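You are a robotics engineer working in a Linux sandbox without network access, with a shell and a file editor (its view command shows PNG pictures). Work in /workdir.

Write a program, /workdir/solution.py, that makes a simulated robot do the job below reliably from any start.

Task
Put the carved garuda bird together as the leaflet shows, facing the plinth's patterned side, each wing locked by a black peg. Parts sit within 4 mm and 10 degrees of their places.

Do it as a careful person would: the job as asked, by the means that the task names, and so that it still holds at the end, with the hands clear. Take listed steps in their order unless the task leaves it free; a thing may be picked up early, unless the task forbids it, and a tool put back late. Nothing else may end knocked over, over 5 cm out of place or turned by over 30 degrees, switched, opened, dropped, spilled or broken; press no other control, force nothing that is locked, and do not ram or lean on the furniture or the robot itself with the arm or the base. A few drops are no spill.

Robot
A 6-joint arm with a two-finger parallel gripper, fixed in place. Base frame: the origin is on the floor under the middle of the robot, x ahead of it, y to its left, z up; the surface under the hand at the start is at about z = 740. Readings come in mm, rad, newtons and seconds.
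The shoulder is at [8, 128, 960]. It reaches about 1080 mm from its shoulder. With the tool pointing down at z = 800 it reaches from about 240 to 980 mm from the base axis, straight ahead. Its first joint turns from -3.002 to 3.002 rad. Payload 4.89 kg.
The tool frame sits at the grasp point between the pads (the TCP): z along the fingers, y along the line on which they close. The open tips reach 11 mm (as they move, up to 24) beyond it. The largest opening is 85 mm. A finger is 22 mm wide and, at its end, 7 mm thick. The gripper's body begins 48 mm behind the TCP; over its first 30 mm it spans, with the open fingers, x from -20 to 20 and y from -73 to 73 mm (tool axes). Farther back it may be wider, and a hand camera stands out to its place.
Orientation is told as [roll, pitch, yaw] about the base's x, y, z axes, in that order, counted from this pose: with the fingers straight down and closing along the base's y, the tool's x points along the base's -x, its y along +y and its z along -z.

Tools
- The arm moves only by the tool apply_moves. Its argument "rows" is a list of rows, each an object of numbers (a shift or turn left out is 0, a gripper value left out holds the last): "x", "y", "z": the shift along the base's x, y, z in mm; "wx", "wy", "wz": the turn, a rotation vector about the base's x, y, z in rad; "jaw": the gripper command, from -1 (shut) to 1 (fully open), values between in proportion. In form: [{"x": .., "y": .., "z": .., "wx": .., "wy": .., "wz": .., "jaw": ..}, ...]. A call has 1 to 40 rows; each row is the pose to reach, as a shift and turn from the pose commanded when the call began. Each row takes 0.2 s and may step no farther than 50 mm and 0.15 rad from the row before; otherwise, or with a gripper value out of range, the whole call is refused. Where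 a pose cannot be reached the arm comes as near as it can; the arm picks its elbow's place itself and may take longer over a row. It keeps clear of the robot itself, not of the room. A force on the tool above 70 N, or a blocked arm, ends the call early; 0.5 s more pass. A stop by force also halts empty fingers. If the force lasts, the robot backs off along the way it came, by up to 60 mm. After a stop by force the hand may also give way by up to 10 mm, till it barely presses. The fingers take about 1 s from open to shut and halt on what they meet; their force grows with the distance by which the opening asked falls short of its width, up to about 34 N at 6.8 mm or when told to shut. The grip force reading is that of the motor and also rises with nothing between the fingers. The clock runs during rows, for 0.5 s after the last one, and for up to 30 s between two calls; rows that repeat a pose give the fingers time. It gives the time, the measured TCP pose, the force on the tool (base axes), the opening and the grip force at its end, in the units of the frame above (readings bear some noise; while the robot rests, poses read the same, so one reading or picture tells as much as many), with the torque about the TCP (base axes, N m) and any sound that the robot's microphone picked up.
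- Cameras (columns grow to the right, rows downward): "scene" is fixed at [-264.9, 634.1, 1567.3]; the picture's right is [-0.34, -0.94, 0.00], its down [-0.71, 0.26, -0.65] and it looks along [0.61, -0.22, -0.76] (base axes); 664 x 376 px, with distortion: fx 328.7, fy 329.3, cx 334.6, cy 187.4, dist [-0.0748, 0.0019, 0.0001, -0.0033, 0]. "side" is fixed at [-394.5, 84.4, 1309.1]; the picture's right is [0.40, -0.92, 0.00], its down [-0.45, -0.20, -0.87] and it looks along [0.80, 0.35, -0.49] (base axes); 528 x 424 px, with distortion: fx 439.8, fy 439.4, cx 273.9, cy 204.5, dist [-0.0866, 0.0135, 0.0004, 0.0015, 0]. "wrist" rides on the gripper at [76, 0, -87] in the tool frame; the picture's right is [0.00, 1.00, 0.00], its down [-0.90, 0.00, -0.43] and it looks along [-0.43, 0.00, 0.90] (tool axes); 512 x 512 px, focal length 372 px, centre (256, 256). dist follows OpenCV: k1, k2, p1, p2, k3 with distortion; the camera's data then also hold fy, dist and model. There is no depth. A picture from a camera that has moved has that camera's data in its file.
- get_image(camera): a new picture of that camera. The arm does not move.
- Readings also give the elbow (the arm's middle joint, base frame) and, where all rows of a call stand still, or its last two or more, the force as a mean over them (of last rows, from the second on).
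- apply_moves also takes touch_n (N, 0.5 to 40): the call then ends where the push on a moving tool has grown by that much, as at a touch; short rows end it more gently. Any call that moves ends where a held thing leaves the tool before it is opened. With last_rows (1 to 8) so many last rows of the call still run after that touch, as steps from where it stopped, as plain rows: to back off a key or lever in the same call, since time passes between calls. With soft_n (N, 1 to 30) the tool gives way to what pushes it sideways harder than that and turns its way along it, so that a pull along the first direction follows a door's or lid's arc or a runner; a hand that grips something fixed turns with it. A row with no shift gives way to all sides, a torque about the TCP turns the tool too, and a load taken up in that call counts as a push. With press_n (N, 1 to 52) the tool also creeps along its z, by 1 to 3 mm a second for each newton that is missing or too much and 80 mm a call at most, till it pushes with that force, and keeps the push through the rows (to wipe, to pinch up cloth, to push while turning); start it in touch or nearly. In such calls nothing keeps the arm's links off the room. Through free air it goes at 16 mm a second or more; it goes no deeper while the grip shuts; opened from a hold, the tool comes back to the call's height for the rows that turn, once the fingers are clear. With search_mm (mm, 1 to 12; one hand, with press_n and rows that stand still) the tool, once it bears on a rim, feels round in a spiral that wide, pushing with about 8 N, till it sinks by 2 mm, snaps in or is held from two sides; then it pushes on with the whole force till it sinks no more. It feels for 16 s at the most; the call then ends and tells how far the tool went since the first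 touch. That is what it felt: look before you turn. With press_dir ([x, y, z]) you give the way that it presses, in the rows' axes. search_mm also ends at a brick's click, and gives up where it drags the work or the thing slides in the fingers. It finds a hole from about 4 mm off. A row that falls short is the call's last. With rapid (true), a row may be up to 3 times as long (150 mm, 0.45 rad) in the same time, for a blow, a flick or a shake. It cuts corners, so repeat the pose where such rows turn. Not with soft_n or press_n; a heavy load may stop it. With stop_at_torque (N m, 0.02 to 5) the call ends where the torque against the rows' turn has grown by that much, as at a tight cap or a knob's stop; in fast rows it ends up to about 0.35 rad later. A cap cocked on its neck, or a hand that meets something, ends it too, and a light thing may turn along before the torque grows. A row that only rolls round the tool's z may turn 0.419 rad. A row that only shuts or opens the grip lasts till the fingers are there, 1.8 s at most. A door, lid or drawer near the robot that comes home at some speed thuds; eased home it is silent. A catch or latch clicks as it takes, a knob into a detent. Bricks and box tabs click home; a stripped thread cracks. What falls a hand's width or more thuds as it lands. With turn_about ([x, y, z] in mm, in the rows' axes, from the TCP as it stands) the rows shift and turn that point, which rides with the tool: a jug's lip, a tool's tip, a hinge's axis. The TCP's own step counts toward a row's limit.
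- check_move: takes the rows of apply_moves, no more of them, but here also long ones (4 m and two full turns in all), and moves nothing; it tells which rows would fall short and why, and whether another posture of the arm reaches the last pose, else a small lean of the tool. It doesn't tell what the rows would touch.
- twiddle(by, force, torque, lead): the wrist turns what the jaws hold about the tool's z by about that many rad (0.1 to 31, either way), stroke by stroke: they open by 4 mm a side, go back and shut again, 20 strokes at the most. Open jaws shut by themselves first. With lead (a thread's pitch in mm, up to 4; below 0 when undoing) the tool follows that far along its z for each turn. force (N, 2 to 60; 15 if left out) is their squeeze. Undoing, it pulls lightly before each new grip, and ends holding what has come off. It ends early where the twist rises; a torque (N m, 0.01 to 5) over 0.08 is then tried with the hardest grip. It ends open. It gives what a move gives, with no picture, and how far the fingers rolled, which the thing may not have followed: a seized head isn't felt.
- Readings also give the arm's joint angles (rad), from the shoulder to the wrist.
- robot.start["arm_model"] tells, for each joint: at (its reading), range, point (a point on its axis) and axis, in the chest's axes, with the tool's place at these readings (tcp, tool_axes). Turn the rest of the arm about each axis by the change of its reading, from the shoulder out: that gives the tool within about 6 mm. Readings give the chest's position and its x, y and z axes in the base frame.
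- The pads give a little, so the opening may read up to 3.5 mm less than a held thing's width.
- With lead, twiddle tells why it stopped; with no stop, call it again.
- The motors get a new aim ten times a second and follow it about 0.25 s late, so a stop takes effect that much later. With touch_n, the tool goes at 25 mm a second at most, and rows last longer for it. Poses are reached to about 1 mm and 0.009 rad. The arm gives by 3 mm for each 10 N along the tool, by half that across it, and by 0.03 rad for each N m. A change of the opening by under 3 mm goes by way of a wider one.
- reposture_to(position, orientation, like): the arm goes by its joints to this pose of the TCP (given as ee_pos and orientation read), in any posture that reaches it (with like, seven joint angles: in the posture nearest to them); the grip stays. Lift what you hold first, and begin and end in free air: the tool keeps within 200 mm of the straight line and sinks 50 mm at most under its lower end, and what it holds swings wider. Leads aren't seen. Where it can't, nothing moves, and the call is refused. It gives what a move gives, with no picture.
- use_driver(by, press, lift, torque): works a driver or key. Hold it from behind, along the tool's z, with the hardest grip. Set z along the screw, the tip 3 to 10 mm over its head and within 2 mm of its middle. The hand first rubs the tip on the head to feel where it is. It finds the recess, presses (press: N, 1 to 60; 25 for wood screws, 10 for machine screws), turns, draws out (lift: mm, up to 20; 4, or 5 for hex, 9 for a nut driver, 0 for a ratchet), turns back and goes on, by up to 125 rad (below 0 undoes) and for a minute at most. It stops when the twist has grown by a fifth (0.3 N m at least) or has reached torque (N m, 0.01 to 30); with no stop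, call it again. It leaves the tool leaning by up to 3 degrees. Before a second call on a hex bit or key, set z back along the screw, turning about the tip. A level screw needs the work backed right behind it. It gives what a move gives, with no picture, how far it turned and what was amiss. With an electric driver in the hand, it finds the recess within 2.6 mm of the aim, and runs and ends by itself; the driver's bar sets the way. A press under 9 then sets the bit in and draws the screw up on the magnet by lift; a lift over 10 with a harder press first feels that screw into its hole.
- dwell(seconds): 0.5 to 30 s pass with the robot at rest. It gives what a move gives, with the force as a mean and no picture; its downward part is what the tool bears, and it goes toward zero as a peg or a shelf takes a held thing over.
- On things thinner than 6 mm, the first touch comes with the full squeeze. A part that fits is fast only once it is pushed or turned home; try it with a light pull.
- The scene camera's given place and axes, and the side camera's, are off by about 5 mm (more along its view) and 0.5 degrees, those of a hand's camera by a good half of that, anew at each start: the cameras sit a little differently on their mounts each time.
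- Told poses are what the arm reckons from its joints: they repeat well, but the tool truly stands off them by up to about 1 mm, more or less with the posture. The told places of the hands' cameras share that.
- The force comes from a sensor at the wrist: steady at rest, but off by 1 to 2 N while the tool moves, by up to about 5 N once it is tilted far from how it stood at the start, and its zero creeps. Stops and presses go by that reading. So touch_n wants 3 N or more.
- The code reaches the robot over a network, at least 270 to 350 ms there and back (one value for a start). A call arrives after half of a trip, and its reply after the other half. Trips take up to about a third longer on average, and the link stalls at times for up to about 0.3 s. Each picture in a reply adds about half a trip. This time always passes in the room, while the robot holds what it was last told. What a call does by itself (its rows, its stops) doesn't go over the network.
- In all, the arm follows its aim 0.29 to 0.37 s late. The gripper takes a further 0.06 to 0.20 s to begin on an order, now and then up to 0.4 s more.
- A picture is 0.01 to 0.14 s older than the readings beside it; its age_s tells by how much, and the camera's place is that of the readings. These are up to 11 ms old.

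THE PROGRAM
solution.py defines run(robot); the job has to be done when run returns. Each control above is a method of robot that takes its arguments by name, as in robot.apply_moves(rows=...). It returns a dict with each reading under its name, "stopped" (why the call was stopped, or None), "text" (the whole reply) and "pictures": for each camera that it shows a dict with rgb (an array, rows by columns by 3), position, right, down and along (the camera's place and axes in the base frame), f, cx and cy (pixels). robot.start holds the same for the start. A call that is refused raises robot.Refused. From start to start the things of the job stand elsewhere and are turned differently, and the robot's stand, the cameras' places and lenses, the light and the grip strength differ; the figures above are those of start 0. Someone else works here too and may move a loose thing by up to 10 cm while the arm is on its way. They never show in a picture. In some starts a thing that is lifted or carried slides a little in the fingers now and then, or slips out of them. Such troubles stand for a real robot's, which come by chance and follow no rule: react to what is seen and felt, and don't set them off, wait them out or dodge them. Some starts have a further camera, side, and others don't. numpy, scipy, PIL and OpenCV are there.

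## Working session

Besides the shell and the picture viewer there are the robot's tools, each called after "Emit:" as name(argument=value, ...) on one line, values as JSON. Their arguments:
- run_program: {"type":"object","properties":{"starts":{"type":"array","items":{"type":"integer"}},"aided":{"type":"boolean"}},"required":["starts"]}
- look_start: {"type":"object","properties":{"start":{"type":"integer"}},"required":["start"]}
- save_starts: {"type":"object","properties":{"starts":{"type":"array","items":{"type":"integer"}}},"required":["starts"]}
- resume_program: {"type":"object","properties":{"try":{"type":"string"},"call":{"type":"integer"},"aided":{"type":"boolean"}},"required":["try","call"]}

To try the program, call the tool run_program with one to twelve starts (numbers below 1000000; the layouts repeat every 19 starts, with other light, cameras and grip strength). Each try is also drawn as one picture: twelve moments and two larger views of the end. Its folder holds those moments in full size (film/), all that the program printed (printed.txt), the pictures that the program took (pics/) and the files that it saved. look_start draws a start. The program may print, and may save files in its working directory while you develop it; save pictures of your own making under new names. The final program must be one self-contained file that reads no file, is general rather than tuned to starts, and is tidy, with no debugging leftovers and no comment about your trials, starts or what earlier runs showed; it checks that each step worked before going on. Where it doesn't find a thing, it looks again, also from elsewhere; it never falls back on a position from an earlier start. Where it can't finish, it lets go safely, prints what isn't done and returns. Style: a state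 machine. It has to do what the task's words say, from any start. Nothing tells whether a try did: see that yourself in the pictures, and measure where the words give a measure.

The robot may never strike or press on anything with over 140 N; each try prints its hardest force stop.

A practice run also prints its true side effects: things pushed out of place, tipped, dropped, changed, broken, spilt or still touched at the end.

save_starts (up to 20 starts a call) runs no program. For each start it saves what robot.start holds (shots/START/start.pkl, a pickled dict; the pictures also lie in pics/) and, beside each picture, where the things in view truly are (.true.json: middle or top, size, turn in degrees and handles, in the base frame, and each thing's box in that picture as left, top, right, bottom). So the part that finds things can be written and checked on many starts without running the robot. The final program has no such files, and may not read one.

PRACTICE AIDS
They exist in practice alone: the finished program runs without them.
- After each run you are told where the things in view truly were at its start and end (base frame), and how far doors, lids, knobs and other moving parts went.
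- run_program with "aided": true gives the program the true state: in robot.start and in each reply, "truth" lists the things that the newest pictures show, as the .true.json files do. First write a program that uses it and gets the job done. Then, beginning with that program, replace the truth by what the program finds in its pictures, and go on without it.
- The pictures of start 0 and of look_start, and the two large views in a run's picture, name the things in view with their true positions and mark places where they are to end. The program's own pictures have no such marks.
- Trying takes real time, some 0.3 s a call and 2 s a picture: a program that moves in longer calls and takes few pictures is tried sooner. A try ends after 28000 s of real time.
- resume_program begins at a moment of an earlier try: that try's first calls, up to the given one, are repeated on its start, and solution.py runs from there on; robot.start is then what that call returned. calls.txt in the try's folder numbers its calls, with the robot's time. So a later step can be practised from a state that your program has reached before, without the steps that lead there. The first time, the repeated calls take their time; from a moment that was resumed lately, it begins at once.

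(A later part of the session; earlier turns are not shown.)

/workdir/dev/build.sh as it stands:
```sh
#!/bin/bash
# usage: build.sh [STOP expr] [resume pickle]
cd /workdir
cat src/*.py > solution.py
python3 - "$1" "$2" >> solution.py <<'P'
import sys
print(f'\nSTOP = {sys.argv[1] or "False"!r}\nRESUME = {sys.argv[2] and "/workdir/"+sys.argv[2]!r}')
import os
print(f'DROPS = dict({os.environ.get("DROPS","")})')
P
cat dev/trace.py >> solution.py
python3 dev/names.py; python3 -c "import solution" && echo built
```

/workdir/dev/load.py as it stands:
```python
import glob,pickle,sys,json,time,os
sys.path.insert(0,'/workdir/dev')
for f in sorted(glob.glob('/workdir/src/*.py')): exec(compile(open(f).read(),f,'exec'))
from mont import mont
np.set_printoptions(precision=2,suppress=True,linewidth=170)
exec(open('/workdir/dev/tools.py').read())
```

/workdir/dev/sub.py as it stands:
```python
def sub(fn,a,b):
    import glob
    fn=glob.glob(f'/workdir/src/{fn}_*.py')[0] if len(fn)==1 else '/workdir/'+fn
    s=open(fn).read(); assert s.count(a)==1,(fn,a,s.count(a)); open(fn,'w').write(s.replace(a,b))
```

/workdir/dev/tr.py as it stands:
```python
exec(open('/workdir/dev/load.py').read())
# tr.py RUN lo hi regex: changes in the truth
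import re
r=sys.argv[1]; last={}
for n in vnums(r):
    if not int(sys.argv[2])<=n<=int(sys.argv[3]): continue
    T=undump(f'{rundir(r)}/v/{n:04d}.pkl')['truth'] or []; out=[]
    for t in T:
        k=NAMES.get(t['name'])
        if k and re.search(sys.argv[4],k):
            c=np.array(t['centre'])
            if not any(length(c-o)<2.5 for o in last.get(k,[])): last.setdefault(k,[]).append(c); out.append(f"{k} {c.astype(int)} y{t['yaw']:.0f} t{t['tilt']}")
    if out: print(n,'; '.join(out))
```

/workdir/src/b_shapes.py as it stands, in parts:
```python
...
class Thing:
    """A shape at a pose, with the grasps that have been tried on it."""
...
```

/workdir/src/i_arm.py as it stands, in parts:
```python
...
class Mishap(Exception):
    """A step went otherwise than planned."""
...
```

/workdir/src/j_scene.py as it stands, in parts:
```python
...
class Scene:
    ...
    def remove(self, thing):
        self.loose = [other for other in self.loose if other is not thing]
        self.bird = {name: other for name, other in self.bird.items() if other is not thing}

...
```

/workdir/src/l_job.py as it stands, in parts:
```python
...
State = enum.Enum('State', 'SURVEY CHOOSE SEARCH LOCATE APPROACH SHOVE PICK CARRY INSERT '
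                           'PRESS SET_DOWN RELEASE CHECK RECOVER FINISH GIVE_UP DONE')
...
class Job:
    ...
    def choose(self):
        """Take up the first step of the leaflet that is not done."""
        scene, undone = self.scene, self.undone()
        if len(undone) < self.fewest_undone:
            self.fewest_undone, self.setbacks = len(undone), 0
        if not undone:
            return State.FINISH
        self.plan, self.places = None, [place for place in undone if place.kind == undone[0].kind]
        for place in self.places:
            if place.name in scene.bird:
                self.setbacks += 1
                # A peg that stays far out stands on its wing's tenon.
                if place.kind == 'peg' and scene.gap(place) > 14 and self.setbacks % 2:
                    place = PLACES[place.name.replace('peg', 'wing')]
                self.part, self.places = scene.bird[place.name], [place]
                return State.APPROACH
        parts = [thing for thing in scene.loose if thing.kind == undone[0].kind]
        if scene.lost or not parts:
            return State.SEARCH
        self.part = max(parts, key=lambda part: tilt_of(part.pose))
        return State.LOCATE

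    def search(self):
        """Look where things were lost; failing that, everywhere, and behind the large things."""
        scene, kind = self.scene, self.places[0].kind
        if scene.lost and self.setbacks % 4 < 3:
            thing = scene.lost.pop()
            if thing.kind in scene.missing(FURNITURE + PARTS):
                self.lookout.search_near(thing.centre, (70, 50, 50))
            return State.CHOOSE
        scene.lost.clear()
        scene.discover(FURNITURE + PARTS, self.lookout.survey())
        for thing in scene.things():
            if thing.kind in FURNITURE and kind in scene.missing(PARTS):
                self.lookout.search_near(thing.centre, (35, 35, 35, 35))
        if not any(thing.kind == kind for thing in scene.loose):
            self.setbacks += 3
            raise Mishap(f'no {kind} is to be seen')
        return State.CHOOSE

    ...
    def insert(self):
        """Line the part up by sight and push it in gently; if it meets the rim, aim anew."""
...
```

```bash
cd /workdir && grep -n -A32 "^class Thing" src/*.py | cut -d- -f3- | cut -c1-120; cat src/h_grasps.py
```

```text
src/b_shapes.py:154:class Thing:
    """A shape at a pose, with the grasps that have been tried on it."""

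    def __init__(self, kind, frame, shape=None):
        self.kind, self.pose, self.tried = kind, frame, []
        self.shape = shape or SHAPES[kind]

    @property
    def centre(self):
        return apply(self.pose, self.shape.centre)

    @property
    def vertices(self):
        return apply(self.pose, self.shape.vertices)

    @property
    def cloud(self):
        return apply(self.pose, self.shape.cloud)

    def at(self, frame):
        return Thing(self.kind, frame, self.shape)

    def distance(self, points, within=30.0):
        """The least distance of the points from the thing, up to a limit."""
        def near(body, local):
            x, y, z = (local > body.low[:, None] - within) & (local < body.high[:, None] + within)
            return local[:, x & y & z]

        back = inverse(self.pose)
        points = near(self.shape, back[:3, :3] @ points.T + back[:3, 3:])
        for solid in self.shape.solids if points.size else ():
            within = solid.distance(near(solid, points).T).min(initial=within)
        return within


# ----------------------------------------------------------------------------
# Grasps that suit both where a part lies and where it is to go.
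# ----------------------------------------------------------------------------

# Where a part can be pinched: the middle, the line of closing (None for any line across
# a round part), the width, and how much worse than the best pinch that is.
PINCHES = {
    'leg': [((0, 0, 57), None, 22, 0), ((0, 0, 73), None, 8, 4)],
    'body': [((0, 0, 32), EX, 56, 0), ((0, 0, 20), EX, 56, 2),
             *[((x, y, 28), EZ, 56, 2) for x, y in ((0, -25), (0, 25), (-14, 0), (14, 0),
                                                    (-10, -23), (10, -23), (-10, 23), (10, 23))]],
    'wing': [((48, 0, 14), EY, 7, 0), ((65, 0, 30), EY, 7, 1), ((85, 0, 35), EY, 7, 2),
             ((100, 0, 62), EY, 7, 4), ((66, 0, 15), (-0.54, 0, 0.84), 68, 4),
             ((1, 0, 0), EZ, 12, 3)],
    'peg': [((0, 0, 37.5), None, 12, 0), ((0, 0, 16), None, 5, 5), ((0, 0, 7), None, 5, 8),
            ((0, 0, 23.5), EZ, 47, 7)],
    'tail': [((0, 0, 62), EY, 7, 0), ((0, 0, 80), EY, 7, 1), ((0, 0, 97), EY, 7, 3),
             ((0, 0, 78), EX, 75, 4), ((0, 0, 7), EX, 16, 7)],
    'neck': [((0, 0, 37), None, 20, 0), ((0, 0, 18), None, 25, 3), ((0, 0, 28), EZ, 56, 7)],
    'head': [((0, 0, 16), EX, 34, 0), ((0, -10, 14), EY, 60, 3), ((0, 0, 16), EZ, 32, 3)],
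    'crest': [((0, 0, 28), EY, 7, 0), ((0, 0, 28), EX, 42, 4), ((0, 0, 5), EX, 14, 6),
              ((0, 0, 22.5), EZ, 45, 7)]}

# Where on the pad the pinch lies: across it, back from its tip, and how much worse that is.
PAD_SPOTS = [(0, 14, 0), (0, 9, 0.2), (0, 6, 0.5), (0, 4, 1), (0, 2.2, 3),
             *[(side * x, back, cost) for side in SIDES
               for x, back, cost in ((5, 4, 1.2), (7.7, 3.3, 1.5), (9.5, 1.5, 5))]]
APPROACH = 45.0
STAND_OFF = 25.0
LOOSE_DEPTH = {'peg': 12.0}
OVERHANGING = ('tail', 'neck', 'crest')


class Grasp:
    """The tool's pose in a part's frame, with what it takes to come and go."""

    def __init__(self, frame, point, width, cost):
        self.frame, self.point, self.width, self.cost = frame, point, width, cost
        self.opening, self.lift, self.skew = WIDE_OPEN, 0.0, 0.0

    def on(self, part):
        """The tool's pose to grip a part with; if that is skew, the fingers turn the part square."""
        return part.pose @ self.frame @ turn(self.skew * EZ)

    def is_like(self, other):
        return length(self.point - other.point) < 5 and length((self.frame - other.frame)[:3, :3]) < 0.2


class Plan:
    """A grasp, and where and how far to open it again: at a place, or on the table."""

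    def __init__(self, grasp, goal, opening, place=None, short=0.0, cost=0.0):
        self.grasp, self.goal, self.opening = copy.copy(grasp), goal, opening
        self.place, self.short, self.cost = place, short, cost

    def halt(self):
        """The part's pose at the end of the carry, a little before its goal."""
        if self.place:
            return self.place.drawn_out(self.goal, self.place.depth + STAND_OFF)
        return shift(z=STAND_OFF) @ self.goal


def cheapest(plans):
    return sorted(plans, key=lambda plan: plan.cost)


def lean_cost(tool):
    return (np.arccos(np.clip(-tool[2, 2], -1, 1)) / (45 * DEG)) ** 2


def blindness(grasp, place):
    """How much worse a grasp is because the fingers or the part itself hide its tenon."""
    camera = grasp.frame @ CAMERA_MOUNT
    tip, pinch = apply(inverse(camera), [place.tip, grasp.point])
    slant = np.arccos(unit(place.tip - camera[:3, 3]) @ place.way)
    return (8 * ramp(tip[1] / tip[2] - pinch[1] / pinch[2], -0.08, 0.05)
            + 3 * ramp(slant, 47 * DEG, 30 * DEG) * (place.kind in OVERHANGING))


def above_table(tool, opening):
    return (hand_shape(opening).vertices @ tool[2, :3]).min() + tool[2, 3] - TABLE_Z


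def closing_lines(part, axis):
    if axis is not None:
        return [side * unit(axis) for side in SIDES]
    if abs(part.pose[2, 2]) > 0.94:
        return [heading(angle * DEG) for angle in range(0, 360, 30)]
    level = unit(np.cross(part.pose[2, :3], EZ))
    return [side * apply(turn(angle * DEG * EZ), level) for side in SIDES for angle in (0, -20, 20)]


def grasps_of(part):
    """The grasps that keep the hand above the table, the best and least tried first."""
    grasps, sunk = [], max(0.0, TABLE_Z - part.vertices[:, 2].min())
    for point, axis, width, cost in PINCHES[part.kind]:
        for closing in closing_lines(part, axis):
            across = unit(np.cross(closing, -EZ if abs(closing[2]) < 0.6 else EY))
            pinch = pose(np.c_[across, closing, np.cross(across, closing)], point)
            for angle, (x, back, extra) in itertools.product(range(0, 360, 15), PAD_SPOTS):
                frame = pinch @ turn(angle * DEG * EY) @ shift(-x, 0, back - finger_tip(width))
                tool = part.pose @ frame
                if tool[2, 2] < 0 and above_table(tool, width) + sunk > 0.7:
                    price = cost + extra + lean_cost(tool) + 3 * abs(tool[2, 1])
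                    grasps.append(Grasp(frame, np.array(point, float), width, price))
    for grasp in grasps:
        grasp.cost += 2 * max(0, sum(map(grasp.is_like, part.tried)) - 1)
    return sorted(grasps, key=lambda grasp: grasp.cost)


def room_to_open(part, grasp, space, extras, skew=0.0):
    """The first opening with which the hand can come and go, and its clearance; or None."""
    tool = part.pose @ grasp.frame @ turn(skew * EZ)
    backed = [tool @ shift(z=-distance) for distance in (0, 12, 27, APPROACH)]
    if not (space.reaches(tool) and space.reaches(backed[-1])):
        return None
    clearance = space.clearance(hand_at(tool, grasp.width), 6.0)
    for extra in extras if clearance > 0.6 else ():
        opening = min(WIDE_OPEN, grasp.width + extra)
        hands = [hand_at(frame, opening) for frame in backed]
        least = min(space.clearance(hand, clearance) for hand in hands)
        if (least > min(clearance - 0.1, extra / 5)
                and all(hand.distance(part.cloud, 2) > 1 for hand in hands)):
            return opening, least
    return None


def takes(part, grasp, space):
    """The clearance with which a grasp can take a part where it lies, or None."""
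    grasp.skew = next((skew for skew in np.array([0, -3.5, 3.5, -7, 7]) * DEG
                       if joints_for(part.pose @ grasp.frame @ turn(skew * EZ)) is not None), 0.0)
    tool, shut = grasp.on(part), [hand_at(np.eye(4), grasp.width)]
    room = (hand_at(part.pose @ grasp.frame, grasp.width + 2).distance(part.cloud, 1) > 0
            and room_to_open(part, grasp, space, (24, 14, 8, 4), grasp.skew))
    lifts = room and list(itertools.takewhile(
        lambda lift: space.passes([shift(z=lift) @ tool], shut, 0.6), (5, 12, 25)))
    if not lifts:
        return None
    free = (lift for lift in lifts[::-1] if space.is_clear(shift(z=lift), [part], 1.0))
    grasp.opening, grasp.lift = room[0], next(free, lifts[-1])
    return room[1]


def leaves(part, grasp, place, goal, space):
    """A plan to fit a part at a place with a grasp, and its clearance; or None."""
    for short in np.arange(0, LOOSE_DEPTH.get(part.kind, 0) + 1, 3):
        frame = place.drawn_out(goal, short)
        room = (above_table(frame @ grasp.frame, grasp.width) > 5
                and room_to_open(part.at(frame), grasp, space, (16, 10, 6)))
        way_in = [place.drawn_out(goal, out) @ grasp.frame
                  for out in np.linspace(short, place.depth + STAND_OFF, 5)]
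        if room and space.passes(way_in, [hand_at(np.eye(4), grasp.width)], 1.0):
            return Plan(grasp, goal, room[0], place, short), room[1]
    return None


def fitting_plans(part, goals, space, lean, most=60):
    """Plans that fit a part at one of some places with at most this lean, the best first."""
    options = []
    for grasp, (place, poses) in itertools.product(grasps_of(part), goals.items()):
        if ((place.tip - grasp.point) @ place.way > place.depth
                and -(poses[0] @ grasp.frame)[2, 2] > np.cos(lean)):
            cost = grasp.cost + blindness(grasp, place) + lean_cost(poses[0] @ grasp.frame)
            options += [(cost, grasp, place, goal) for goal in poses]
    plans, taken = [], functools.cache(lambda grasp: takes(part, grasp, space))
    for cost, grasp, place, goal in sorted(options, key=lambda option: option[0]):
        if len(plans) >= most or (len(plans) >= 6 and cost > cheapest(plans)[0].cost):
            break
        found = taken(grasp) and leaves(part, grasp, place, goal, space)
        if found:
            plan, clearance = found
            roll = max(abs(joints_for(tool)[5])
                       for tool in (grasp.on(part), place.drawn_out(goal, plan.short) @ grasp.frame))
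            plan.cost = (cost + 2 / taken(grasp) + 3 / clearance + plan.short / 10
                         + 6 / plan.opening + (roll / 2.7) ** 8 + 15 * abs(grasp.skew))
            plans.append(plan)
    return cheapest(plans)


@functools.cache
def balanced_corners(kind):
    """A part's corners, counted from its centre of mass."""
    return SHAPES[kind].vertices - SHAPES[kind].skin(1500)[0].mean(0)


def on_table(kind, frame):
    return shift(z=TABLE_Z - apply(frame, SHAPES[kind].vertices)[:, 2].min()) @ frame


@functools.cache
def rests(kind):
    """The poses in which a part stays put on the table over the origin, the most upright first."""
    corners, found = balanced_corners(kind), []
    planes = ConvexHull(corners).equations
    for plane in planes[np.argsort(-planes[:, 3])]:
        frame = turn(turn_onto(plane[:3], -EZ))
        rocked = (apply(frame, corners) @ unit(ring(0.12, -1, count=8)).T).max(0)
        if rocked.min() > -plane[3] and all(other[2, :3] @ frame[2, :3] < 0.8 for other in found):
            found.append(on_table(kind, frame @ shift(*-SHAPES[kind].centre)))
    return sorted(found, key=tilt_of)


def letting_go(kind, rest, grasp):
    """The plan to leave a part in a rest, or tipped so that it falls back into it; or None."""
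    axis = unit(np.cross(EZ, (rest @ grasp.frame)[:3, 2]))
    frames = [on_table(kind, turn(angle * DEG * axis, TABLE_Z * EZ) @ rest) for angle in range(0, 76, 15)]
    heights = [-(balanced_corners(kind) @ frame[2, :3]).min() for frame in frames]
    for steps, frame in enumerate(frames[:-1]):
        if steps and not heights[steps - 1] < heights[steps] < heights[steps + 1]:
            break
        tool = frame @ grasp.frame
        drop = max(0, *[0.5 - above_table(tool, grasp.width + extra) for extra in (0, 10)])
        if drop < 4 and tool[2, 2] < 0:
            cost = grasp.cost + lean_cost(tool) + 2 * drop + 1.5 * steps
            return Plan(grasp, shift(z=drop) @ frame, grasp.width, cost=cost)
    return None


def resting_plans(part, space, spots):
    """The best plan to set a part down at each station: a way to rest, a spot and a turn."""
    grasps, plans = [grasp for grasp in grasps_of(part) if takes(part, grasp, space)], {}
    for way, rest in enumerate(rests(part.kind)):
        ends = []
        for end in cheapest(filter(None, (letting_go(part.kind, rest, grasp) for grasp in grasps))):
            if len(ends) < 10 and not any(end.grasp.is_like(other.grasp) for other in ends):
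                ends.append(end)
        for spot, yaw, end in itertools.product(map(tuple, spots), np.arange(0, 360, 45) * DEG, ends):
            goal, grasp = upright((*spot[:2], 0), yaw) @ end.goal, end.grasp
            room = (way, spot, yaw) not in plans and room_to_open(part.at(goal), grasp, space, (16, 10, 6))
            if room:
                cost = end.cost + effort(grasp.on(part), goal @ grasp.frame) / 4
                plans[way, spot, yaw] = Plan(grasp, goal, room[0], cost=cost)
    return dict(sorted(plans.items(), key=lambda entry: entry[1].cost))


def routes(part, goals, space, spots):
    """The first plans of the ways to a part's place, direct or by way of the table, the safest first."""
    def lying(station):
        way, spot, yaw = station
        return part.at(upright((*spot[:2], 0), yaw) @ rests(part.kind)[way])

    @functools.cache
    def moves(station):
        return resting_plans(lying(station), space, [station[1]]) if station else resting_plans(part, space, spots)

    @functools.cache
    def onward(station, lean, stops):
        """The first few plans that lead on from a station with so many stops, with their whole cost."""
        most = 1 if station else 12
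        if not stops:
            plans = fitting_plans(lying(station) if station else part, goals, space, lean * DEG, most ** 2)
            return [(plan.cost, plan) for plan in plans[:most]]
        found = ((plan.cost + cost, plan) for later, plan in moves(station).items()
                 for cost, _ in onward(later, lean, stops - 1))
        return sorted(itertools.islice(found, most), key=lambda entry: entry[0])

    for lean, stops in itertools.product((62, 96), (0, 1, 2)):
        yield from (plan for _, plan in onward(None, lean, stops))
    yield from sorted(moves(None).values(), key=lambda plan: tilt_of(plan.goal) + np.random.random())


def shoves(part, space, handiness):
    """Ways to push a part out of a tight spot with shut fingers: the tool's first and last pose."""
    others = space.clearance(part.at(shift(z=2) @ part.pose), 0.0)
    slides = []
    for way in map(heading, np.arange(0, 360, 10) * DEG):
        slides += list(itertools.takewhile(
            lambda slide: space.clearance(part.at(shift(*slide + 2 * EZ) @ part.pose), 0.0) > others - 3,
            np.outer((15, 30, 45, 60), way)))[1::2]
    slides = np.reshape(slides, (-1, 3))
    slides = slides[np.argsort(-handiness(part, part.centre + slides))]
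    turns = [turn(lean * DEG * heading(side * DEG)) @ turn(roll * DEG * EZ) @ DOWN
             for lean in (0, 20, 40, 60, 75) for side in range(0, 360 if lean else 1, 30)
             for roll in range(0, 360, 90)]
    fingers, bottom = [hand_at(np.eye(4), 0)], max(TABLE_Z, part.vertices[:, 2].min())
    for slide, frame, aside in itertools.product(slides[:24:2], turns, (0, -7, 7, -12, 12)):
        way = unit(slide)
        tool = (upright(part.centre + aside * np.cross(EZ, way), np.arctan2(way[1], way[0]))
                @ frame @ shift(z=-finger_tip(0)))
        tool = shift(z=bottom + 1.5 - TABLE_Z - above_table(tool, 0)) @ tool
        if hand_at(tool, 0).distance(part.cloud, 1) < -1 and space.passes([tool], fingers, 1.0):
            start = next(frame for frame in (shift(*-way * back) @ tool for back in itertools.count(10, 4))
                         if hand_at(frame, 0).distance(part.cloud, 4) > 3)
            end = shift(*slide) @ start
            if space.passes(line(start @ shift(z=-APPROACH), start, 12) + line(start, end, 8), fingers, 1.0):
                yield start, end
```

```bash
cd /workdir && python3 - <<'P'
import sys; sys.path.insert(0,'dev')
from sub import sub
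sub('l','''                return State.LOCATE
        raise Mishap(f'the {part.kind} is out of reach')
''','''                return State.LOCATE
        if self.setbacks % 4 == 3:
            # What stays out of reach may only look like the part, so another one is looked for.
            scene.remove(part)
            scene.loose.append(Thing('stray', part.pose, part.shape))
        raise Mishap(f'the {part.kind} is out of reach')
''')
sub('l','''            self.setbacks += 3
''','''            scene.loose = [thing for thing in scene.loose if thing.kind != 'stray']
            self.setbacks += 3
''')
P
head -30 src/a_geometry.py; awk 'length>110{print FILENAME":"FNR": "length}' src/*.py; dev/build.sh "job.setbacks>11"; cp -r src tmp/src_033; rm -rf runs/031_* runs/032_*
```

```text
import collections
import copy
import enum
import functools
import itertools

import cv2
import numpy as np
from scipy import ndimage
from scipy.spatial import ConvexHull, KDTree
from scipy.spatial.transform import Rotation

# ----------------------------------------------------------------------------
# Geometry. Poses are 4 x 4 matrices; lengths are in mm and angles in rad.
# ----------------------------------------------------------------------------

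EX, EY, EZ = np.eye(3)
DEG = np.pi / 180


def pose(rotation=None, position=(0, 0, 0)):
    out = np.eye(4)
    if rotation is not None:
        out[:3, :3] = rotation
    out[:3, 3] = position
    return out


def shift(x=0.0, y=0.0, z=0.0):
    return pose(None, (x, y, z))
src/h_grasps.py:246: 115
unused {'shove'}
built
```

Emit:
run_program(starts=[50,1026,55,56,65,53,67,57,58,61,62,64], aided=true)

```text
start 50: the program ran to its end; ended at 716 s after 353 calls; force stops 0; side effects: garuda tail is still touched; picture: runs/038_start50/film.png
truly, at the start (base frame, mm): bird plinth middle [512.0, 376.0, 754.0], turned -9.0 degrees; carved bird body middle [442.0, 223.0, 768.0], turned -139.0 degrees; bird leg middle [159.0, 620.0, 780.0], turned 28.0 degrees; carved wing middle [816.0, 390.0, 793.0], turned 154.0 degrees; black locking peg middle [100.0, 372.0, 746.0], turned 32.0 degrees; bird leg middle [381.0, 297.0, 780.0], turned -81.0 degrees; carved wing middle [864.0, 262.0, 793.0], turned -26.0 degrees; black locking peg middle [64.0, 552.0, 746.0], turned 80.0 degrees; fan-shaped tail middle [727.0, 322.0, 807.0], turned -26.0 degrees; bird neck middle [256.0, 615.0, 768.0], turned -28.0 degrees; beaked bird head middle [739.0, 185.0, 756.0], turned 47.0 degrees; red crest middle [338.0, 376.0, 773.0], turned -7.0 degrees; leg holder middle [269.0, 427.0, 751.0], turned -7.0 degrees; bird leaflet middle [570.0, 634.0, 873.0], turned -14.0 degrees
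truly, at the end (base frame, mm): bird plinth middle [497.0, 380.0, 754.0], turned -8.0 degrees; carved bird body middle [498.0, 387.0, 846.0], turned -12.0 degrees; bird leg middle [511.0, 377.0, 791.0], turned -7.0 degrees; carved wing middle [426.0, 405.0, 885.0], turned 171.0 degrees; black locking peg middle [516.0, 387.0, 866.0], turned 10.0 degrees; bird leg middle [482.0, 382.0, 792.0], turned -7.0 degrees; carved wing middle [570.0, 376.0, 885.0], turned -13.0 degrees; black locking peg middle [480.0, 396.0, 865.0], turned 110.0 degrees; fan-shaped tail middle [516.0, 404.0, 1238.0], turned 170.0 degrees; bird neck middle [256.0, 615.0, 768.0], turned -28.0 degrees; beaked bird head middle [739.0, 185.0, 756.0], turned 47.0 degrees; red crest middle [338.0, 376.0, 773.0], turned -7.0 degrees
END RECOVER undone ['tail', 'neck', 'head', 'crest'] clock 715.6 cpu 112 real 774 MB 357

start 1026: the program ran to its end; ended at 927 s after 467 calls; force stops 0; side effects: none; picture: runs/038_start1026/film.png
truly, at the start (base frame, mm): bird plinth middle [429.0, 527.0, 754.0], turned 5.0 degrees; carved bird body middle [327.0, 385.0, 768.0], turned -81.0 degrees; bird leg middle [234.0, 418.0, 780.0], turned -96.0 degrees; carved wing middle [719.0, 493.0, 793.0], turned 171.0 degrees; black locking peg middle [-22.0, 587.0, 745.0], turned 113.0 degrees; bird leg middle [159.0, 390.0, 780.0], turned -64.0 degrees; carved wing middle [802.0, 383.0, 793.0], turned -9.0 degrees; black locking peg middle [72.0, 391.0, 746.0], turned -102.0 degrees; fan-shaped tail middle [654.0, 402.0, 807.0], turned -9.0 degrees; bird neck middle [512.0, 304.0, 768.0], turned -33.0 degrees; beaked bird head middle [523.0, 379.0, 756.0], turned -151.0 degrees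; red crest middle [198.0, 520.0, 773.0], turned -33.0 degrees
truly, at the end (base frame, mm): bird plinth middle [429.0, 527.0, 754.0], turned 5.0 degrees; carved bird body middle [429.0, 534.0, 846.0], turned 4.0 degrees; bird leg middle [445.0, 528.0, 791.0], turned 5.0 degrees; carved wing middle [356.0, 532.0, 885.0], turned -176.0 degrees; black locking peg middle [411.0, 536.0, 865.0], turned -167.0 degrees; bird leg middle [415.0, 526.0, 791.0], turned 5.0 degrees; carved wing middle [502.0, 544.0, 885.0], turned 5.0 degrees; black locking peg middle [447.0, 540.0, 865.0], turned -97.0 degrees; fan-shaped tail middle [428.0, 560.0, 915.0], turned 5.0 degrees; bird neck middle [431.0, 514.0, 889.0], turned 6.0 degrees; beaked bird head middle [432.0, 505.0, 922.0], turned 5.0 degrees; red crest middle [431.0, 515.0, 949.0], turned -85.0 degrees; bird leaflet middle [498.0, 742.0, 873.0], turned -7.0 degrees; leg holder middle [158.0, 596.0, 751.0], turned -33.0 degrees
END DONE undone [] clock 927.2 cpu 155 real 948 MB 275

start 55: the program ran to its end; ended at 934 s after 470 calls; force stops 0; side effects: none; picture: runs/038_start55/film.png
truly, at the start (base frame, mm): bird plinth middle [370.0, 446.0, 754.0], turned -9.0 degrees; carved bird body middle [199.0, 319.0, 768.0], turned 37.0 degrees; bird leg middle [121.0, 299.0, 780.0], turned 65.0 degrees; carved wing middle [657.0, 417.0, 793.0], turned 178.0 degrees; black locking peg middle [17.0, 351.0, 746.0], turned -73.0 degrees; bird leg middle [76.0, 650.0, 780.0], turned 92.0 degrees; carved wing middle [752.0, 318.0, 793.0], turned -2.0 degrees; black locking peg middle [-44.0, 474.0, 745.0], turned -62.0 degrees; fan-shaped tail middle [602.0, 319.0, 807.0], turned -2.0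 degrees; bird neck middle [234.0, 388.0, 768.0], turned -170.0 degrees; beaked bird head middle [418.0, 264.0, 756.0], turned 25.0 degrees; red crest middle [169.0, 460.0, 773.0], turned -17.0 degrees; leg holder middle [110.0, 523.0, 751.0], turned -17.0 degrees; bird leaflet middle [441.0, 680.0, 873.0], turned -16.0 degrees
truly, at the end (base frame, mm): bird plinth middle [370.0, 446.0, 754.0], turned -9.0 degrees; carved bird body middle [372.0, 453.0, 846.0], turned -9.0 degrees; bird leg middle [355.0, 449.0, 791.0], turned -9.0 degrees; carved wing middle [444.0, 446.0, 885.0], turned -9.0 degrees; black locking peg middle [354.0, 460.0, 865.0], turned 117.0 degrees; bird leg middle [385.0, 444.0, 791.0], turned -9.0 degrees; carved wing middle [300.0, 469.0, 885.0], turned 171.0 degrees; black locking peg middle [390.0, 455.0, 865.0], turned 134.0 degrees; fan-shaped tail middle [376.0, 479.0, 915.0], turned -9.0 degrees; bird neck middle [369.0, 434.0, 889.0], turned -102.0 degrees; beaked bird head middle [367.0, 425.0, 922.0], turned -10.0 degrees; red crest middle [369.0, 434.0, 949.0], turned 80.0 degrees; bird leaflet middle [441.0, 680.0, 873.0], turned -16.0 degrees; leg holder middle [110.0, 523.0, 751.0], turned -17.0 degrees
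END DONE undone [] clock 933.9 cpu 127 real 917 MB 272

start 56: the program ran to its end; ended at 910 s after 457 calls; force stops 0; side effects: none; picture: runs/038_start56/film.png
truly, at the start (base frame, mm): bird plinth middle [412.0, 512.0, 754.0], turned 8.0 degrees; carved bird body middle [329.0, 306.0, 768.0], turned 166.0 degrees; bird leg middle [180.0, 395.0, 780.0], turned 108.0 degrees; carved wing middle [683.0, 449.0, 793.0], turned -176.0 degrees; black locking peg middle [-35.0, 570.0, 746.0], turned -64.0 degrees; bird leg middle [135.0, 337.0, 780.0], turned -127.0 degrees; carved wing middle [789.0, 362.0, 793.0], turned 4.0 degrees; black locking peg middle [104.0, 413.0, 746.0], turned -140.0 degrees; fan-shaped tail middle [641.0, 346.0, 807.0], turned 4.0 degrees; bird neck middle [22.0, 372.0, 768.0], turned 52.0 degrees; beaked bird head middle [571.0, 276.0, 756.0], turned -107.0 degrees; red crest middle [214.0, 437.0, 773.0], turned -27.0 degrees; leg holder middle [167.0, 510.0, 751.0], turned -27.0 degrees
truly, at the end (base frame, mm): bird plinth middle [412.0, 512.0, 754.0], turned 8.0 degrees; carved bird body middle [412.0, 520.0, 846.0], turned 7.0 degrees; bird leg middle [427.0, 514.0, 791.0], turned 8.0 degrees; carved wing middle [339.0, 515.0, 885.0], turned -173.0 degrees; black locking peg middle [393.0, 521.0, 865.0], turned 97.0 degrees; bird leg middle [397.0, 510.0, 791.0], turned 7.0 degrees; carved wing middle [484.0, 531.0, 885.0], turned 6.0 degrees; black locking peg middle [430.0, 526.0, 865.0], turned 175.0 degrees; fan-shaped tail middle [409.0, 545.0, 915.0], turned 7.0 degrees; bird neck middle [414.0, 500.0, 889.0], turned 100.0 degrees; beaked bird head middle [415.0, 491.0, 922.0], turned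 7.0 degrees; red crest middle [414.0, 500.0, 949.0], turned 97.0 degrees; bird leaflet middle [479.0, 725.0, 873.0], turned 3.0 degrees; leg holder middle [167.0, 510.0, 751.0], turned -27.0 degrees
END DONE undone [] clock 909.6 cpu 154 real 966 MB 286

start 65: the program ran to its end; ended at 872 s after 448 calls; force stops 0; side effects: none; picture: runs/038_start65/film.png
truly, at the start (base frame, mm): bird plinth middle [432.0, 392.0, 754.0], turned 8.0 degrees; carved bird body middle [312.0, 229.0, 768.0], turned 164.0 degrees; bird leg middle [404.0, 194.0, 780.0], turned 109.0 degrees; carved wing middle [715.0, 355.0, 793.0], turned 179.0 degrees; black locking peg middle [310.0, 488.0, 746.0], turned -130.0 degrees; bird leg middle [7.0, 337.0, 780.0], turned -46.0 degrees; carved wing middle [812.0, 258.0, 793.0], turned -1.0 degrees; black locking peg middle [152.0, 377.0, 767.0], turned -9.0 degrees; fan-shaped tail middle [662.0, 256.0, 807.0], turned -1.0 degrees; bird neck middle [240.0, 305.0, 768.0], turned 142.0 degrees; beaked bird head middle [578.0, 205.0, 756.0], turned -79.0 degrees; red crest middle [251.0, 361.0, 773.0], turned -9.0 degrees
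truly, at the end (base frame, mm): bird plinth middle [432.0, 392.0, 754.0], turned 8.0 degrees; carved bird body middle [431.0, 399.0, 846.0], turned 8.0 degrees; bird leg middle [447.0, 394.0, 791.0], turned 8.0 degrees; carved wing middle [503.0, 414.0, 885.0], turned 8.0 degrees; black locking peg middle [449.0, 406.0, 865.0], turned -115.0 degrees; bird leg middle [417.0, 390.0, 791.0], turned 7.0 degrees; carved wing middle [358.0, 393.0, 885.0], turned -172.0 degrees; black locking peg middle [412.0, 400.0, 865.0], turned -2.0 degrees; fan-shaped tail middle [427.0, 425.0, 915.0], turned 8.0 degrees; bird neck middle [434.0, 379.0, 889.0], turned -83.0 degrees; beaked bird head middle [436.0, 370.0, 922.0], turned 8.0 degrees; red crest middle [435.0, 380.0, 949.0], turned 97.0 degrees; bird leaflet middle [486.0, 621.0, 873.0], turned -15.0 degrees; leg holder middle [184.0, 415.0, 751.0], turned -9.0 degrees; wing holder middle [753.0, 304.0, 753.0], turned -1.0 degrees
END DONE undone [] clock 871.5 cpu 138 real 908 MB 263

start 53: the program ran to its end; ended at 965 s after 482 calls; force stops 0; side effects: none; picture: runs/038_start53/film.png
truly, at the start (base frame, mm): bird plinth middle [480.0, 423.0, 754.0], turned -31.0 degrees; carved bird body middle [410.0, 283.0, 768.0], turned 34.0 degrees; bird leg middle [313.0, 309.0, 780.0], turned 137.0 degrees; carved wing middle [749.0, 365.0, 793.0], turned -177.0 degrees; black locking peg middle [258.0, 562.0, 746.0], turned 30.0 degrees; bird leg middle [30.0, 395.0, 780.0], turned -81.0 degrees; carved wing middle [852.0, 275.0, 793.0], turned 3.0 degrees; black locking peg middle [227.0, 628.0, 746.0], turned 153.0 degrees; fan-shaped tail middle [703.0, 262.0, 807.0], turned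 3.0 degrees; bird neck middle [294.0, 593.0, 768.0], turned -143.0 degrees; beaked bird head middle [588.0, 225.0, 756.0], turned -173.0 degrees; red crest middle [275.0, 402.0, 773.0], turned -10.0 degrees; wing holder middle [791.0, 317.0, 753.0], turned 3.0 degrees; bird leaflet middle [543.0, 653.0, 873.0], turned -16.0 degrees
truly, at the end (base frame, mm): bird plinth middle [480.0, 423.0, 754.0], turned -31.0 degrees; carved bird body middle [484.0, 429.0, 846.0], turned -30.0 degrees; bird leg middle [493.0, 415.0, 791.0], turned -31.0 degrees; carved wing middle [549.0, 395.0, 885.0], turned -31.0 degrees; black locking peg middle [470.0, 442.0, 865.0], turned 51.0 degrees; bird leg middle [467.0, 431.0, 791.0], turned -30.0 degrees; carved wing middle [423.0, 470.0, 885.0], turned 150.0 degrees; fan-shaped tail middle [497.0, 452.0, 915.0], turned -30.0 degrees; bird neck middle [474.0, 412.0, 889.0], turned -122.0 degrees; beaked bird head middle [470.0, 404.0, 922.0], turned -31.0 degrees; red crest middle [475.0, 412.0, 949.0], turned 59.0 degrees; bird leaflet middle [543.0, 653.0, 873.0], turned -16.0 degrees; leg holder middle [209.0, 457.0, 751.0], turned -10.0 degrees
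END DONE undone [] clock 964.4 cpu 152 real 971 MB 268

start 67: the program ran to its end; ended at 895 s after 460 calls; force stops 0; side effects: none; picture: runs/038_start67/film.png
truly, at the start (base frame, mm): bird plinth middle [623.0, -45.0, 754.0], turned -50.0 degrees; carved bird body middle [414.0, -43.0, 768.0], turned -115.0 degrees; bird leg middle [554.0, 279.0, 780.0], turned 76.0 degrees; carved wing middle [847.0, -225.0, 793.0], turned 134.0 degrees; black locking peg middle [379.0, 202.0, 768.0], turned 49.0 degrees; bird leg middle [329.0, 332.0, 780.0], turned -37.0 degrees; carved wing middle [848.0, -362.0, 793.0], turned -46.0 degrees; black locking peg middle [344.0, 78.0, 746.0], turned 29.0 degrees; fan-shaped tail middle [740.0, -259.0, 807.0], turned -46.0 degrees; bird neck middle [303.0, 208.0, 768.0], turned 48.0 degrees; beaked bird head middle [485.0, -146.0, 756.0], turned 5.0 degrees; red crest middle [521.0, 77.0, 773.0], turned -46.0 degrees
truly, at the end (base frame, mm): bird plinth middle [623.0, -45.0, 754.0], turned -50.0 degrees; carved bird body middle [628.0, -40.0, 846.0], turned -50.0 degrees; bird leg middle [632.0, -56.0, 791.0], turned -50.0 degrees; carved wing middle [678.0, -93.0, 885.0], turned -50.0 degrees; black locking peg middle [643.0, -52.0, 865.0], turned 52.0 degrees; bird leg middle [613.0, -33.0, 791.0], turned -50.0 degrees; carved wing middle [583.0, 18.0, 885.0], turned 131.0 degrees; fan-shaped tail middle [648.0, -24.0, 915.0], turned -50.0 degrees; bird neck middle [612.0, -53.0, 889.0], turned 130.0 degrees; beaked bird head middle [605.0, -59.0, 922.0], turned -49.0 degrees; red crest middle [612.0, -52.0, 949.0], turned 41.0 degrees; bird leaflet middle [850.0, 114.0, 873.0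], turned -54.0 degrees; leg holder middle [499.0, 161.0, 751.0], turned -46.0 degrees; wing holder middle [839.0, -288.0, 753.0], turned -46.0 degrees
END DONE undone [] clock 895.1 cpu 134 real 921 MB 274

start 57: the program ran to its end; ended at 911 s after 459 calls; force stops 0; side effects: none; picture: runs/038_start57/film.png
truly, at the start (base frame, mm): bird plinth middle [429.0, 527.0, 754.0], turned 5.0 degrees; carved bird body middle [327.0, 385.0, 768.0], turned -81.0 degrees; bird leg middle [234.0, 418.0, 780.0], turned -96.0 degrees; carved wing middle [720.0, 492.0, 793.0], turned 171.0 degrees; black locking peg middle [-22.0, 587.0, 745.0], turned 113.0 degrees; bird leg middle [159.0, 390.0, 780.0], turned -64.0 degrees; carved wing middle [802.0, 383.0, 793.0], turned -9.0 degrees; black locking peg middle [72.0, 391.0, 746.0], turned -102.0 degrees; fan-shaped tail middle [654.0, 402.0, 807.0], turned -9.0 degrees; bird neck middle [512.0, 304.0, 768.0], turned -33.0 degrees; beaked bird head middle [523.0, 379.0, 756.0], turned -151.0 degrees; red crest middle [198.0, 520.0, 773.0], turned -33.0 degrees; wing holder middle [751.0, 437.0, 753.0], turned -9.0 degrees
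truly, at the end (base frame, mm): bird plinth middle [429.0, 527.0, 754.0], turned 5.0 degrees; carved bird body middle [429.0, 534.0, 846.0], turned 5.0 degrees; bird leg middle [445.0, 528.0, 791.0], turned 5.0 degrees; carved wing middle [502.0, 544.0, 885.0], turned 4.0 degrees; bird leg middle [415.0, 525.0, 791.0], turned 5.0 degrees; carved wing middle [356.0, 531.0, 885.0], turned -175.0 degrees; black locking peg middle [411.0, 536.0, 865.0], turned 61.0 degrees; fan-shaped tail middle [427.0, 560.0, 915.0], turned 5.0 degrees; bird neck middle [431.0, 514.0, 889.0], turned 95.0 degrees; beaked bird head middle [432.0, 505.0, 922.0], turned 5.0 degrees; red crest middle [431.0, 514.0, 949.0], turned -85.0 degrees; bird leaflet middle [498.0, 742.0, 873.0], turned -7.0 degrees; leg holder middle [158.0, 596.0, 751.0], turned -33.0 degrees
END DONE undone [] clock 911.1 cpu 128 real 909 MB 260

start 58: the program ran to its end; ended at 1148 s after 542 calls; force stops 0; side effects: none; picture: runs/038_start58/film.png
truly, at the start (base frame, mm): bird plinth middle [512.0, 446.0, 754.0], turned -9.0 degrees; carved bird body middle [328.0, 321.0, 768.0], turned 6.0 degrees; bird leg middle [228.0, 375.0, 780.0], turned 68.0 degrees; carved wing middle [755.0, 419.0, 793.0], turned -169.0 degrees; black locking peg middle [64.0, 456.0, 746.0], turned -82.0 degrees; bird leg middle [206.0, 637.0, 780.0], turned -106.0 degrees; carved wing middle [870.0, 344.0, 793.0], turned 11.0 degrees; black locking peg middle [163.0, 352.0, 746.0], turned -61.0 degrees; fan-shaped tail middle [724.0, 312.0, 807.0], turned 11.0 degrees; bird neck middle [116.0, 612.0, 768.0], turned 126.0 degrees; beaked bird head middle [452.0, 279.0, 756.0], turned 85.0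 degrees; red crest middle [334.0, 447.0, 773.0], turned -6.0 degrees; leg holder middle [264.0, 498.0, 751.0], turned -6.0 degrees
truly, at the end (base frame, mm): bird plinth middle [512.0, 446.0, 754.0], turned -9.0 degrees; carved bird body middle [513.0, 454.0, 846.0], turned -9.0 degrees; bird leg middle [527.0, 444.0, 791.0], turned -9.0 degrees; carved wing middle [586.0, 446.0, 885.0], turned -10.0 degrees; black locking peg middle [496.0, 461.0, 865.0], turned -49.0 degrees; bird leg middle [497.0, 449.0, 791.0], turned -9.0 degrees; carved wing middle [442.0, 469.0, 885.0], turned 171.0 degrees; black locking peg middle [532.0, 455.0, 865.0], turned -111.0 degrees; fan-shaped tail middle [518.0, 479.0, 915.0], turned -9.0 degrees; bird neck middle [511.0, 434.0, 889.0], turned 170.0 degrees; beaked bird head middle [510.0, 425.0, 922.0], turned -10.0 degrees; red crest middle [511.0, 435.0, 949.0], turned 80.0 degrees; bird leaflet middle [544.0, 704.0, 873.0], turned -11.0 degrees; leg holder middle [264.0, 498.0, 751.0], turned -6.0 degrees; wing holder middle [803.0, 377.0, 753.0], turned 11.0 degrees
END DONE undone [] clock 1148.0 cpu 276 real 1235 MB 265

start 61: the program ran to its end; ended at 885 s after 455 calls; force stops 0; side effects: none; picture: runs/038_start61/film.png
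truly, at the start (base frame, mm): bird plinth middle [370.0, 517.0, 754.0], turned -9.0 degrees; carved bird body middle [287.0, 373.0, 768.0], turned 66.0 degrees; bird leg middle [-17.0, 601.0, 780.0], turned 170.0 degrees; carved wing middle [637.0, 501.0, 793.0], turned -179.0 degrees; black locking peg middle [-85.0, 650.0, 746.0], turned -109.0 degrees; bird leg middle [32.0, 372.0, 780.0], turned -16.0 degrees; carved wing middle [738.0, 408.0, 793.0], turned 1.0 degrees; black locking peg middle [-18.0, 439.0, 746.0], turned -76.0 degrees; fan-shaped tail middle [589.0, 400.0, 807.0], turned 1.0 degrees; bird neck middle [178.0, 359.0, 768.0], turned -53.0 degrees; beaked bird head middle [396.0, 324.0, 756.0], turned 63.0 degrees; red crest middle [185.0, 453.0, 773.0], turned -27.0 degrees; wing holder middle [678.0, 452.0, 753.0], turned 1.0 degrees
truly, at the end (base frame, mm): bird plinth middle [370.0, 517.0, 754.0], turned -9.0 degrees; carved bird body middle [371.0, 524.0, 846.0], turned -8.0 degrees; bird leg middle [385.0, 515.0, 791.0], turned -9.0 degrees; carved wing middle [300.0, 538.0, 885.0], turned 172.0 degrees; black locking peg middle [390.0, 525.0, 865.0], turned 138.0 degrees; bird leg middle [355.0, 519.0, 791.0], turned -9.0 degrees; carved wing middle [444.0, 518.0, 885.0], turned -8.0 degrees; black locking peg middle [354.0, 531.0, 865.0], turned 94.0 degrees; fan-shaped tail middle [375.0, 550.0, 915.0], turned -9.0 degrees; bird neck middle [369.0, 504.0, 889.0], turned -98.0 degrees; beaked bird head middle [368.0, 495.0, 922.0], turned -9.0 degrees; red crest middle [369.0, 505.0, 949.0], turned 80.0 degrees; bird leaflet middle [365.0, 714.0, 873.0], turned -23.0 degrees; leg holder middle [137.0, 525.0, 751.0], turned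 -27.0 degrees; wing holder middle [678.0, 452.0, 753.0], turned 1.0 degrees
END DONE undone [] clock 885.2 cpu 139 real 928 MB 265

start 62: the program ran to its end; ended at 889 s after 455 calls; force stops 0; side effects: none; picture: runs/038_start62/film.png
truly, at the start (base frame, mm): bird plinth middle [405.0, 482.0, 754.0], turned -9.0 degrees; carved bird body middle [315.0, 354.0, 768.0], turned -119.0 degrees; bird leg middle [47.0, 404.0, 780.0], turned -88.0 degrees; carved wing middle [658.0, 470.0, 793.0], turned -165.0 degrees; black locking peg middle [99.0, 716.0, 746.0], turned 36.0 degrees; bird leg middle [85.0, 346.0, 780.0], turned 135.0 degrees; carved wing middle [778.0, 405.0, 793.0], turned 15.0 degrees; black locking peg middle [247.0, 595.0, 746.0], turned -85.0 degrees; fan-shaped tail middle [636.0, 360.0, 807.0], turned 15.0 degrees; bird neck middle [431.0, 316.0, 768.0], turned -127.0 degrees; beaked bird head middle [546.0, 288.0, 756.0], turned -130.0 degrees; red crest middle [224.0, 424.0, 773.0], turned -23.0 degrees; leg holder middle [172.0, 493.0, 751.0], turned -23.0 degrees; bird leaflet middle [451.0, 739.0, 873.0], turned -5.0 degrees
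truly, at the end (base frame, mm): bird plinth middle [406.0, 482.0, 754.0], turned -9.0 degrees; carved bird body middle [407.0, 489.0, 846.0], turned -8.0 degrees; bird leg middle [391.0, 484.0, 791.0], turned -9.0 degrees; carved wing middle [480.0, 482.0, 885.0], turned -9.0 degrees; black locking peg middle [390.0, 496.0, 865.0], turned 106.0 degrees; bird leg middle [421.0, 479.0, 791.0], turned -9.0 degrees; carved wing middle [336.0, 503.0, 885.0], turned 172.0 degrees; black locking peg middle [426.0, 490.0, 865.0], turned -171.0 degrees; fan-shaped tail middle [411.0, 514.0, 915.0], turned -9.0 degrees; bird neck middle [405.0, 469.0, 889.0], turned -99.0 degrees; beaked bird head middle [403.0, 460.0, 922.0], turned -9.0 degrees; red crest middle [405.0, 470.0, 949.0], turned 81.0 degrees; leg holder middle [172.0, 493.0, 751.0], turned -23.0 degrees; bird leaflet middle [451.0, 739.0, 873.0], turned -5.0 degrees; wing holder middle [709.0, 432.0, 753.0], turned 15.0 degrees
END DONE undone [] clock 888.7 cpu 136 real 917 MB 266

start 64: the program ran to its end; ended at 899 s after 454 calls; force stops 0; side effects: none; picture: runs/038_start64/film.png
truly, at the start (base frame, mm): bird plinth middle [370.0, 517.0, 754.0], turned -9.0 degrees; carved bird body middle [250.0, 398.0, 768.0], turned 58.0 degrees; bird leg middle [-51.0, 445.0, 780.0], turned 22.0 degrees; carved wing middle [583.0, 496.0, 793.0], turned -171.0 degrees; black locking peg middle [-45.0, 722.0, 746.0], turned -106.0 degrees; bird leg middle [9.0, 683.0, 780.0], turned -134.0 degrees; carved wing middle [696.0, 419.0, 793.0], turned 9.0 degrees; black locking peg middle [-44.0, 523.0, 746.0], turned 76.0 degrees; fan-shaped tail middle [549.0, 389.0, 807.0], turned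 9.0 degrees; bird neck middle [160.0, 358.0, 768.0], turned -92.0 degrees; beaked bird head middle [465.0, 323.0, 756.0], turned 12.0 degrees; red crest middle [199.0, 515.0, 773.0], turned 2.0 degrees; wing holder middle [630.0, 453.0, 753.0], turned 9.0 degrees
truly, at the end (base frame, mm): bird plinth middle [370.0, 517.0, 754.0], turned -9.0 degrees; carved bird body middle [372.0, 524.0, 846.0], turned -9.0 degrees; bird leg middle [385.0, 515.0, 791.0], turned -9.0 degrees; carved wing middle [300.0, 539.0, 885.0], turned 171.0 degrees; black locking peg middle [354.0, 531.0, 865.0], turned 75.0 degrees; bird leg middle [355.0, 519.0, 791.0], turned -9.0 degrees; carved wing middle [445.0, 517.0, 885.0], turned -9.0 degrees; black locking peg middle [391.0, 526.0, 865.0], turned -107.0 degrees; fan-shaped tail middle [376.0, 550.0, 915.0], turned -9.0 degrees; bird neck middle [369.0, 504.0, 889.0], turned -9.0 degrees; beaked bird head middle [367.0, 495.0, 922.0], turned -9.0 degrees; red crest middle [369.0, 504.0, 949.0], turned 81.0 degrees; bird leaflet middle [410.0, 769.0, 873.0], turned -6.0 degrees; leg holder middle [122.0, 554.0, 751.0], turned 2.0 degrees; wing holder middle [630.0, 453.0, 753.0], turned 9.0 degrees
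END DONE undone [] clock 898.7 cpu 153 real 967 MB 265
```

```bash
cd /workdir; dev/sm 038 | cut -c1-900; for s in 53 57 67; do grep HAVE runs/038_start$s/log.txt | grep peg | tail -2 | cut -c1-130; done; python3 dev/tr.py 038_start50 50 490 "plinth|body|tail" | cut -c1-200
```

```text
## 038_start1026: END DONE undone [] clock 927.2 cpu 155 real 948 MB 275
  missing ['peg']
 #142 body sights 5; #184 wing press 1; #219 wing press 1; #263 SEARCH peg;
## 038_start50: END RECOVER undone ['tail', 'neck', 'head', 'crest'] clock 715.6 cpu 112 real 774 MB 357
 #176 wing press 1; #211 wing press 1; #264 LOCATE: the peg is not where it was; #265 SEARCH peg; #341 INSERT: the tail has slid too far in the fingers; #326 tail sights 7; #343 CARRY: there is no way to carry the tail; #344 CARRY: there is no way to carry the tail; #345 CARRY: there is no way to carry the tail; #346 CARRY: there is no way to carry the tail; #347 CARRY: there is no way to carry the tail; #348 CARRY: there is no way to carry the tail; #349 CARRY: there is no way to carry the tail; #350 CARRY: there is no way to carry the tail; #351 CARRY: there is no way to carry the tail; #352 CARRY: there is no way to carry the tail; #353 CARRY: there is no way to carry the tail;
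## 038_start53: END DONE undone [] clock 964.4 cpu 152 real 971 MB 268
 #177 wing press 1; #213 wing press 1; #243 SET_DOWN peg; #301 SET_DOWN peg;
## 038_start55: END DONE undone [] clock 933.9 cpu 127 real 917 MB 272
 #109 leg sights 5; #184 wing press 1; #214 CARRY: the wing slipped out of the fingers; #215 SEARCH wing; #251 wing press 1;
## 038_start56: END DONE undone [] clock 909.6 cpu 154 real 966 MB 286
 #177 wing press 1; #212 wing press 1; #242 SET_DOWN peg;
## 038_start57: END DONE undone [] clock 911.1 cpu 128 real 909 MB 260
 #135 body sights 9; #185 wing press 1; #221 wing press 1; #241 LOCATE: the peg is not where it was; #242 SEARCH peg;
## 038_start58: END DONE undone [] clock 1148.0 cpu 276 real 1235 MB 265
 #122 LOCATE: the body is not where it was; #123 SEARCH body; #189 wing press 1; #224 wing press 1; #287 SET_DOWN peg; #312 SET_DOWN peg; #337 SET_DOWN peg; #363 SET_DOWN peg;
## 038_start61: END DONE undone [] clock 885.2 cpu 139 real 928 MB 265
 #175 wing press 1; #210 wing press 1; #274 SET_DOWN peg;
## 038_start62: END DONE undone [] clock 888.7 cpu 136 real 917 MB 266
 #175 wing press 1; #211 wing press 1; #241 SET_DOWN peg;
## 038_start64: END DONE undone [] clock 898.7 cpu 153 real 967 MB 265
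 #174 wing press 1; #209 wing press 1; #239 SET_DOWN peg;
## 038_start65: END DONE undone [] clock 871.5 cpu 138 real 908 MB 263
 #86 SEARCH leg; #185 wing press 1; #220 wing press 1; #231 SEARCH wing;
## 038_start67: END DONE undone [] clock 895.1 cpu 134 real 921 MB 274
 #140 body sights 5; #182 wing press 1; #217 wing press 1; #280 SET_DOWN peg;
   HAVE peg [501.3 424.4 865.3] yaw -30.2 tilt 0.4 | err [-0.7  1.4  0.3] tyaw -130 ttilt 0
   HAVE peg [470.  442.5 865.3] yaw -30.2 tilt 0.2 | err [-0.   0.5  0.3] tyaw 51 ttilt 0
   HAVE peg [447.4 539.3 865.2] yaw 5.1 tilt 0.1 | err [-0.6  0.3  0.2] tyaw -74 ttilt 0
   HAVE peg [411.2 536.4 865.2] yaw 5.1 tilt 0.8 | err [0.2 0.4 0.2] tyaw 61 ttilt 0
   HAVE peg [642.6 -51.6 865.1] yaw -50.1 tilt 0.3 | err [-0.4  0.4  0.1] tyaw 52 ttilt 0
   HAVE peg [619.4 -23.6 865.3] yaw -50.1 tilt 0.5 | err [ 0.4 -0.6  0.3] tyaw 56 ttilt 0
50 plinth [512 376 754] y-9 t0; body [442 223 768] y-139 t0; tail [727 322 807] y-26 t0
139 body [513 382 885] y-10 t0
141 body [513 383 866] y-9 t0
143 body [513 383 846] y-9 t0
178 body [509 384 847] y-9 t1
213 body [516 382 847] y-10 t2
327 tail [518 409 953] y171 t0
329 tail [525 407 937] y170 t48
331 tail [522 408 929] y170 t1
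333 tail [521 407 933] y170 t2
335 tail [522 407 917] y171 t45
337 tail [522 407 939] y171 t45
339 body [511 379 848] y-14 t5; tail [523 406 944] y169 t55
341 tail [520 408 943] y171 t55
```

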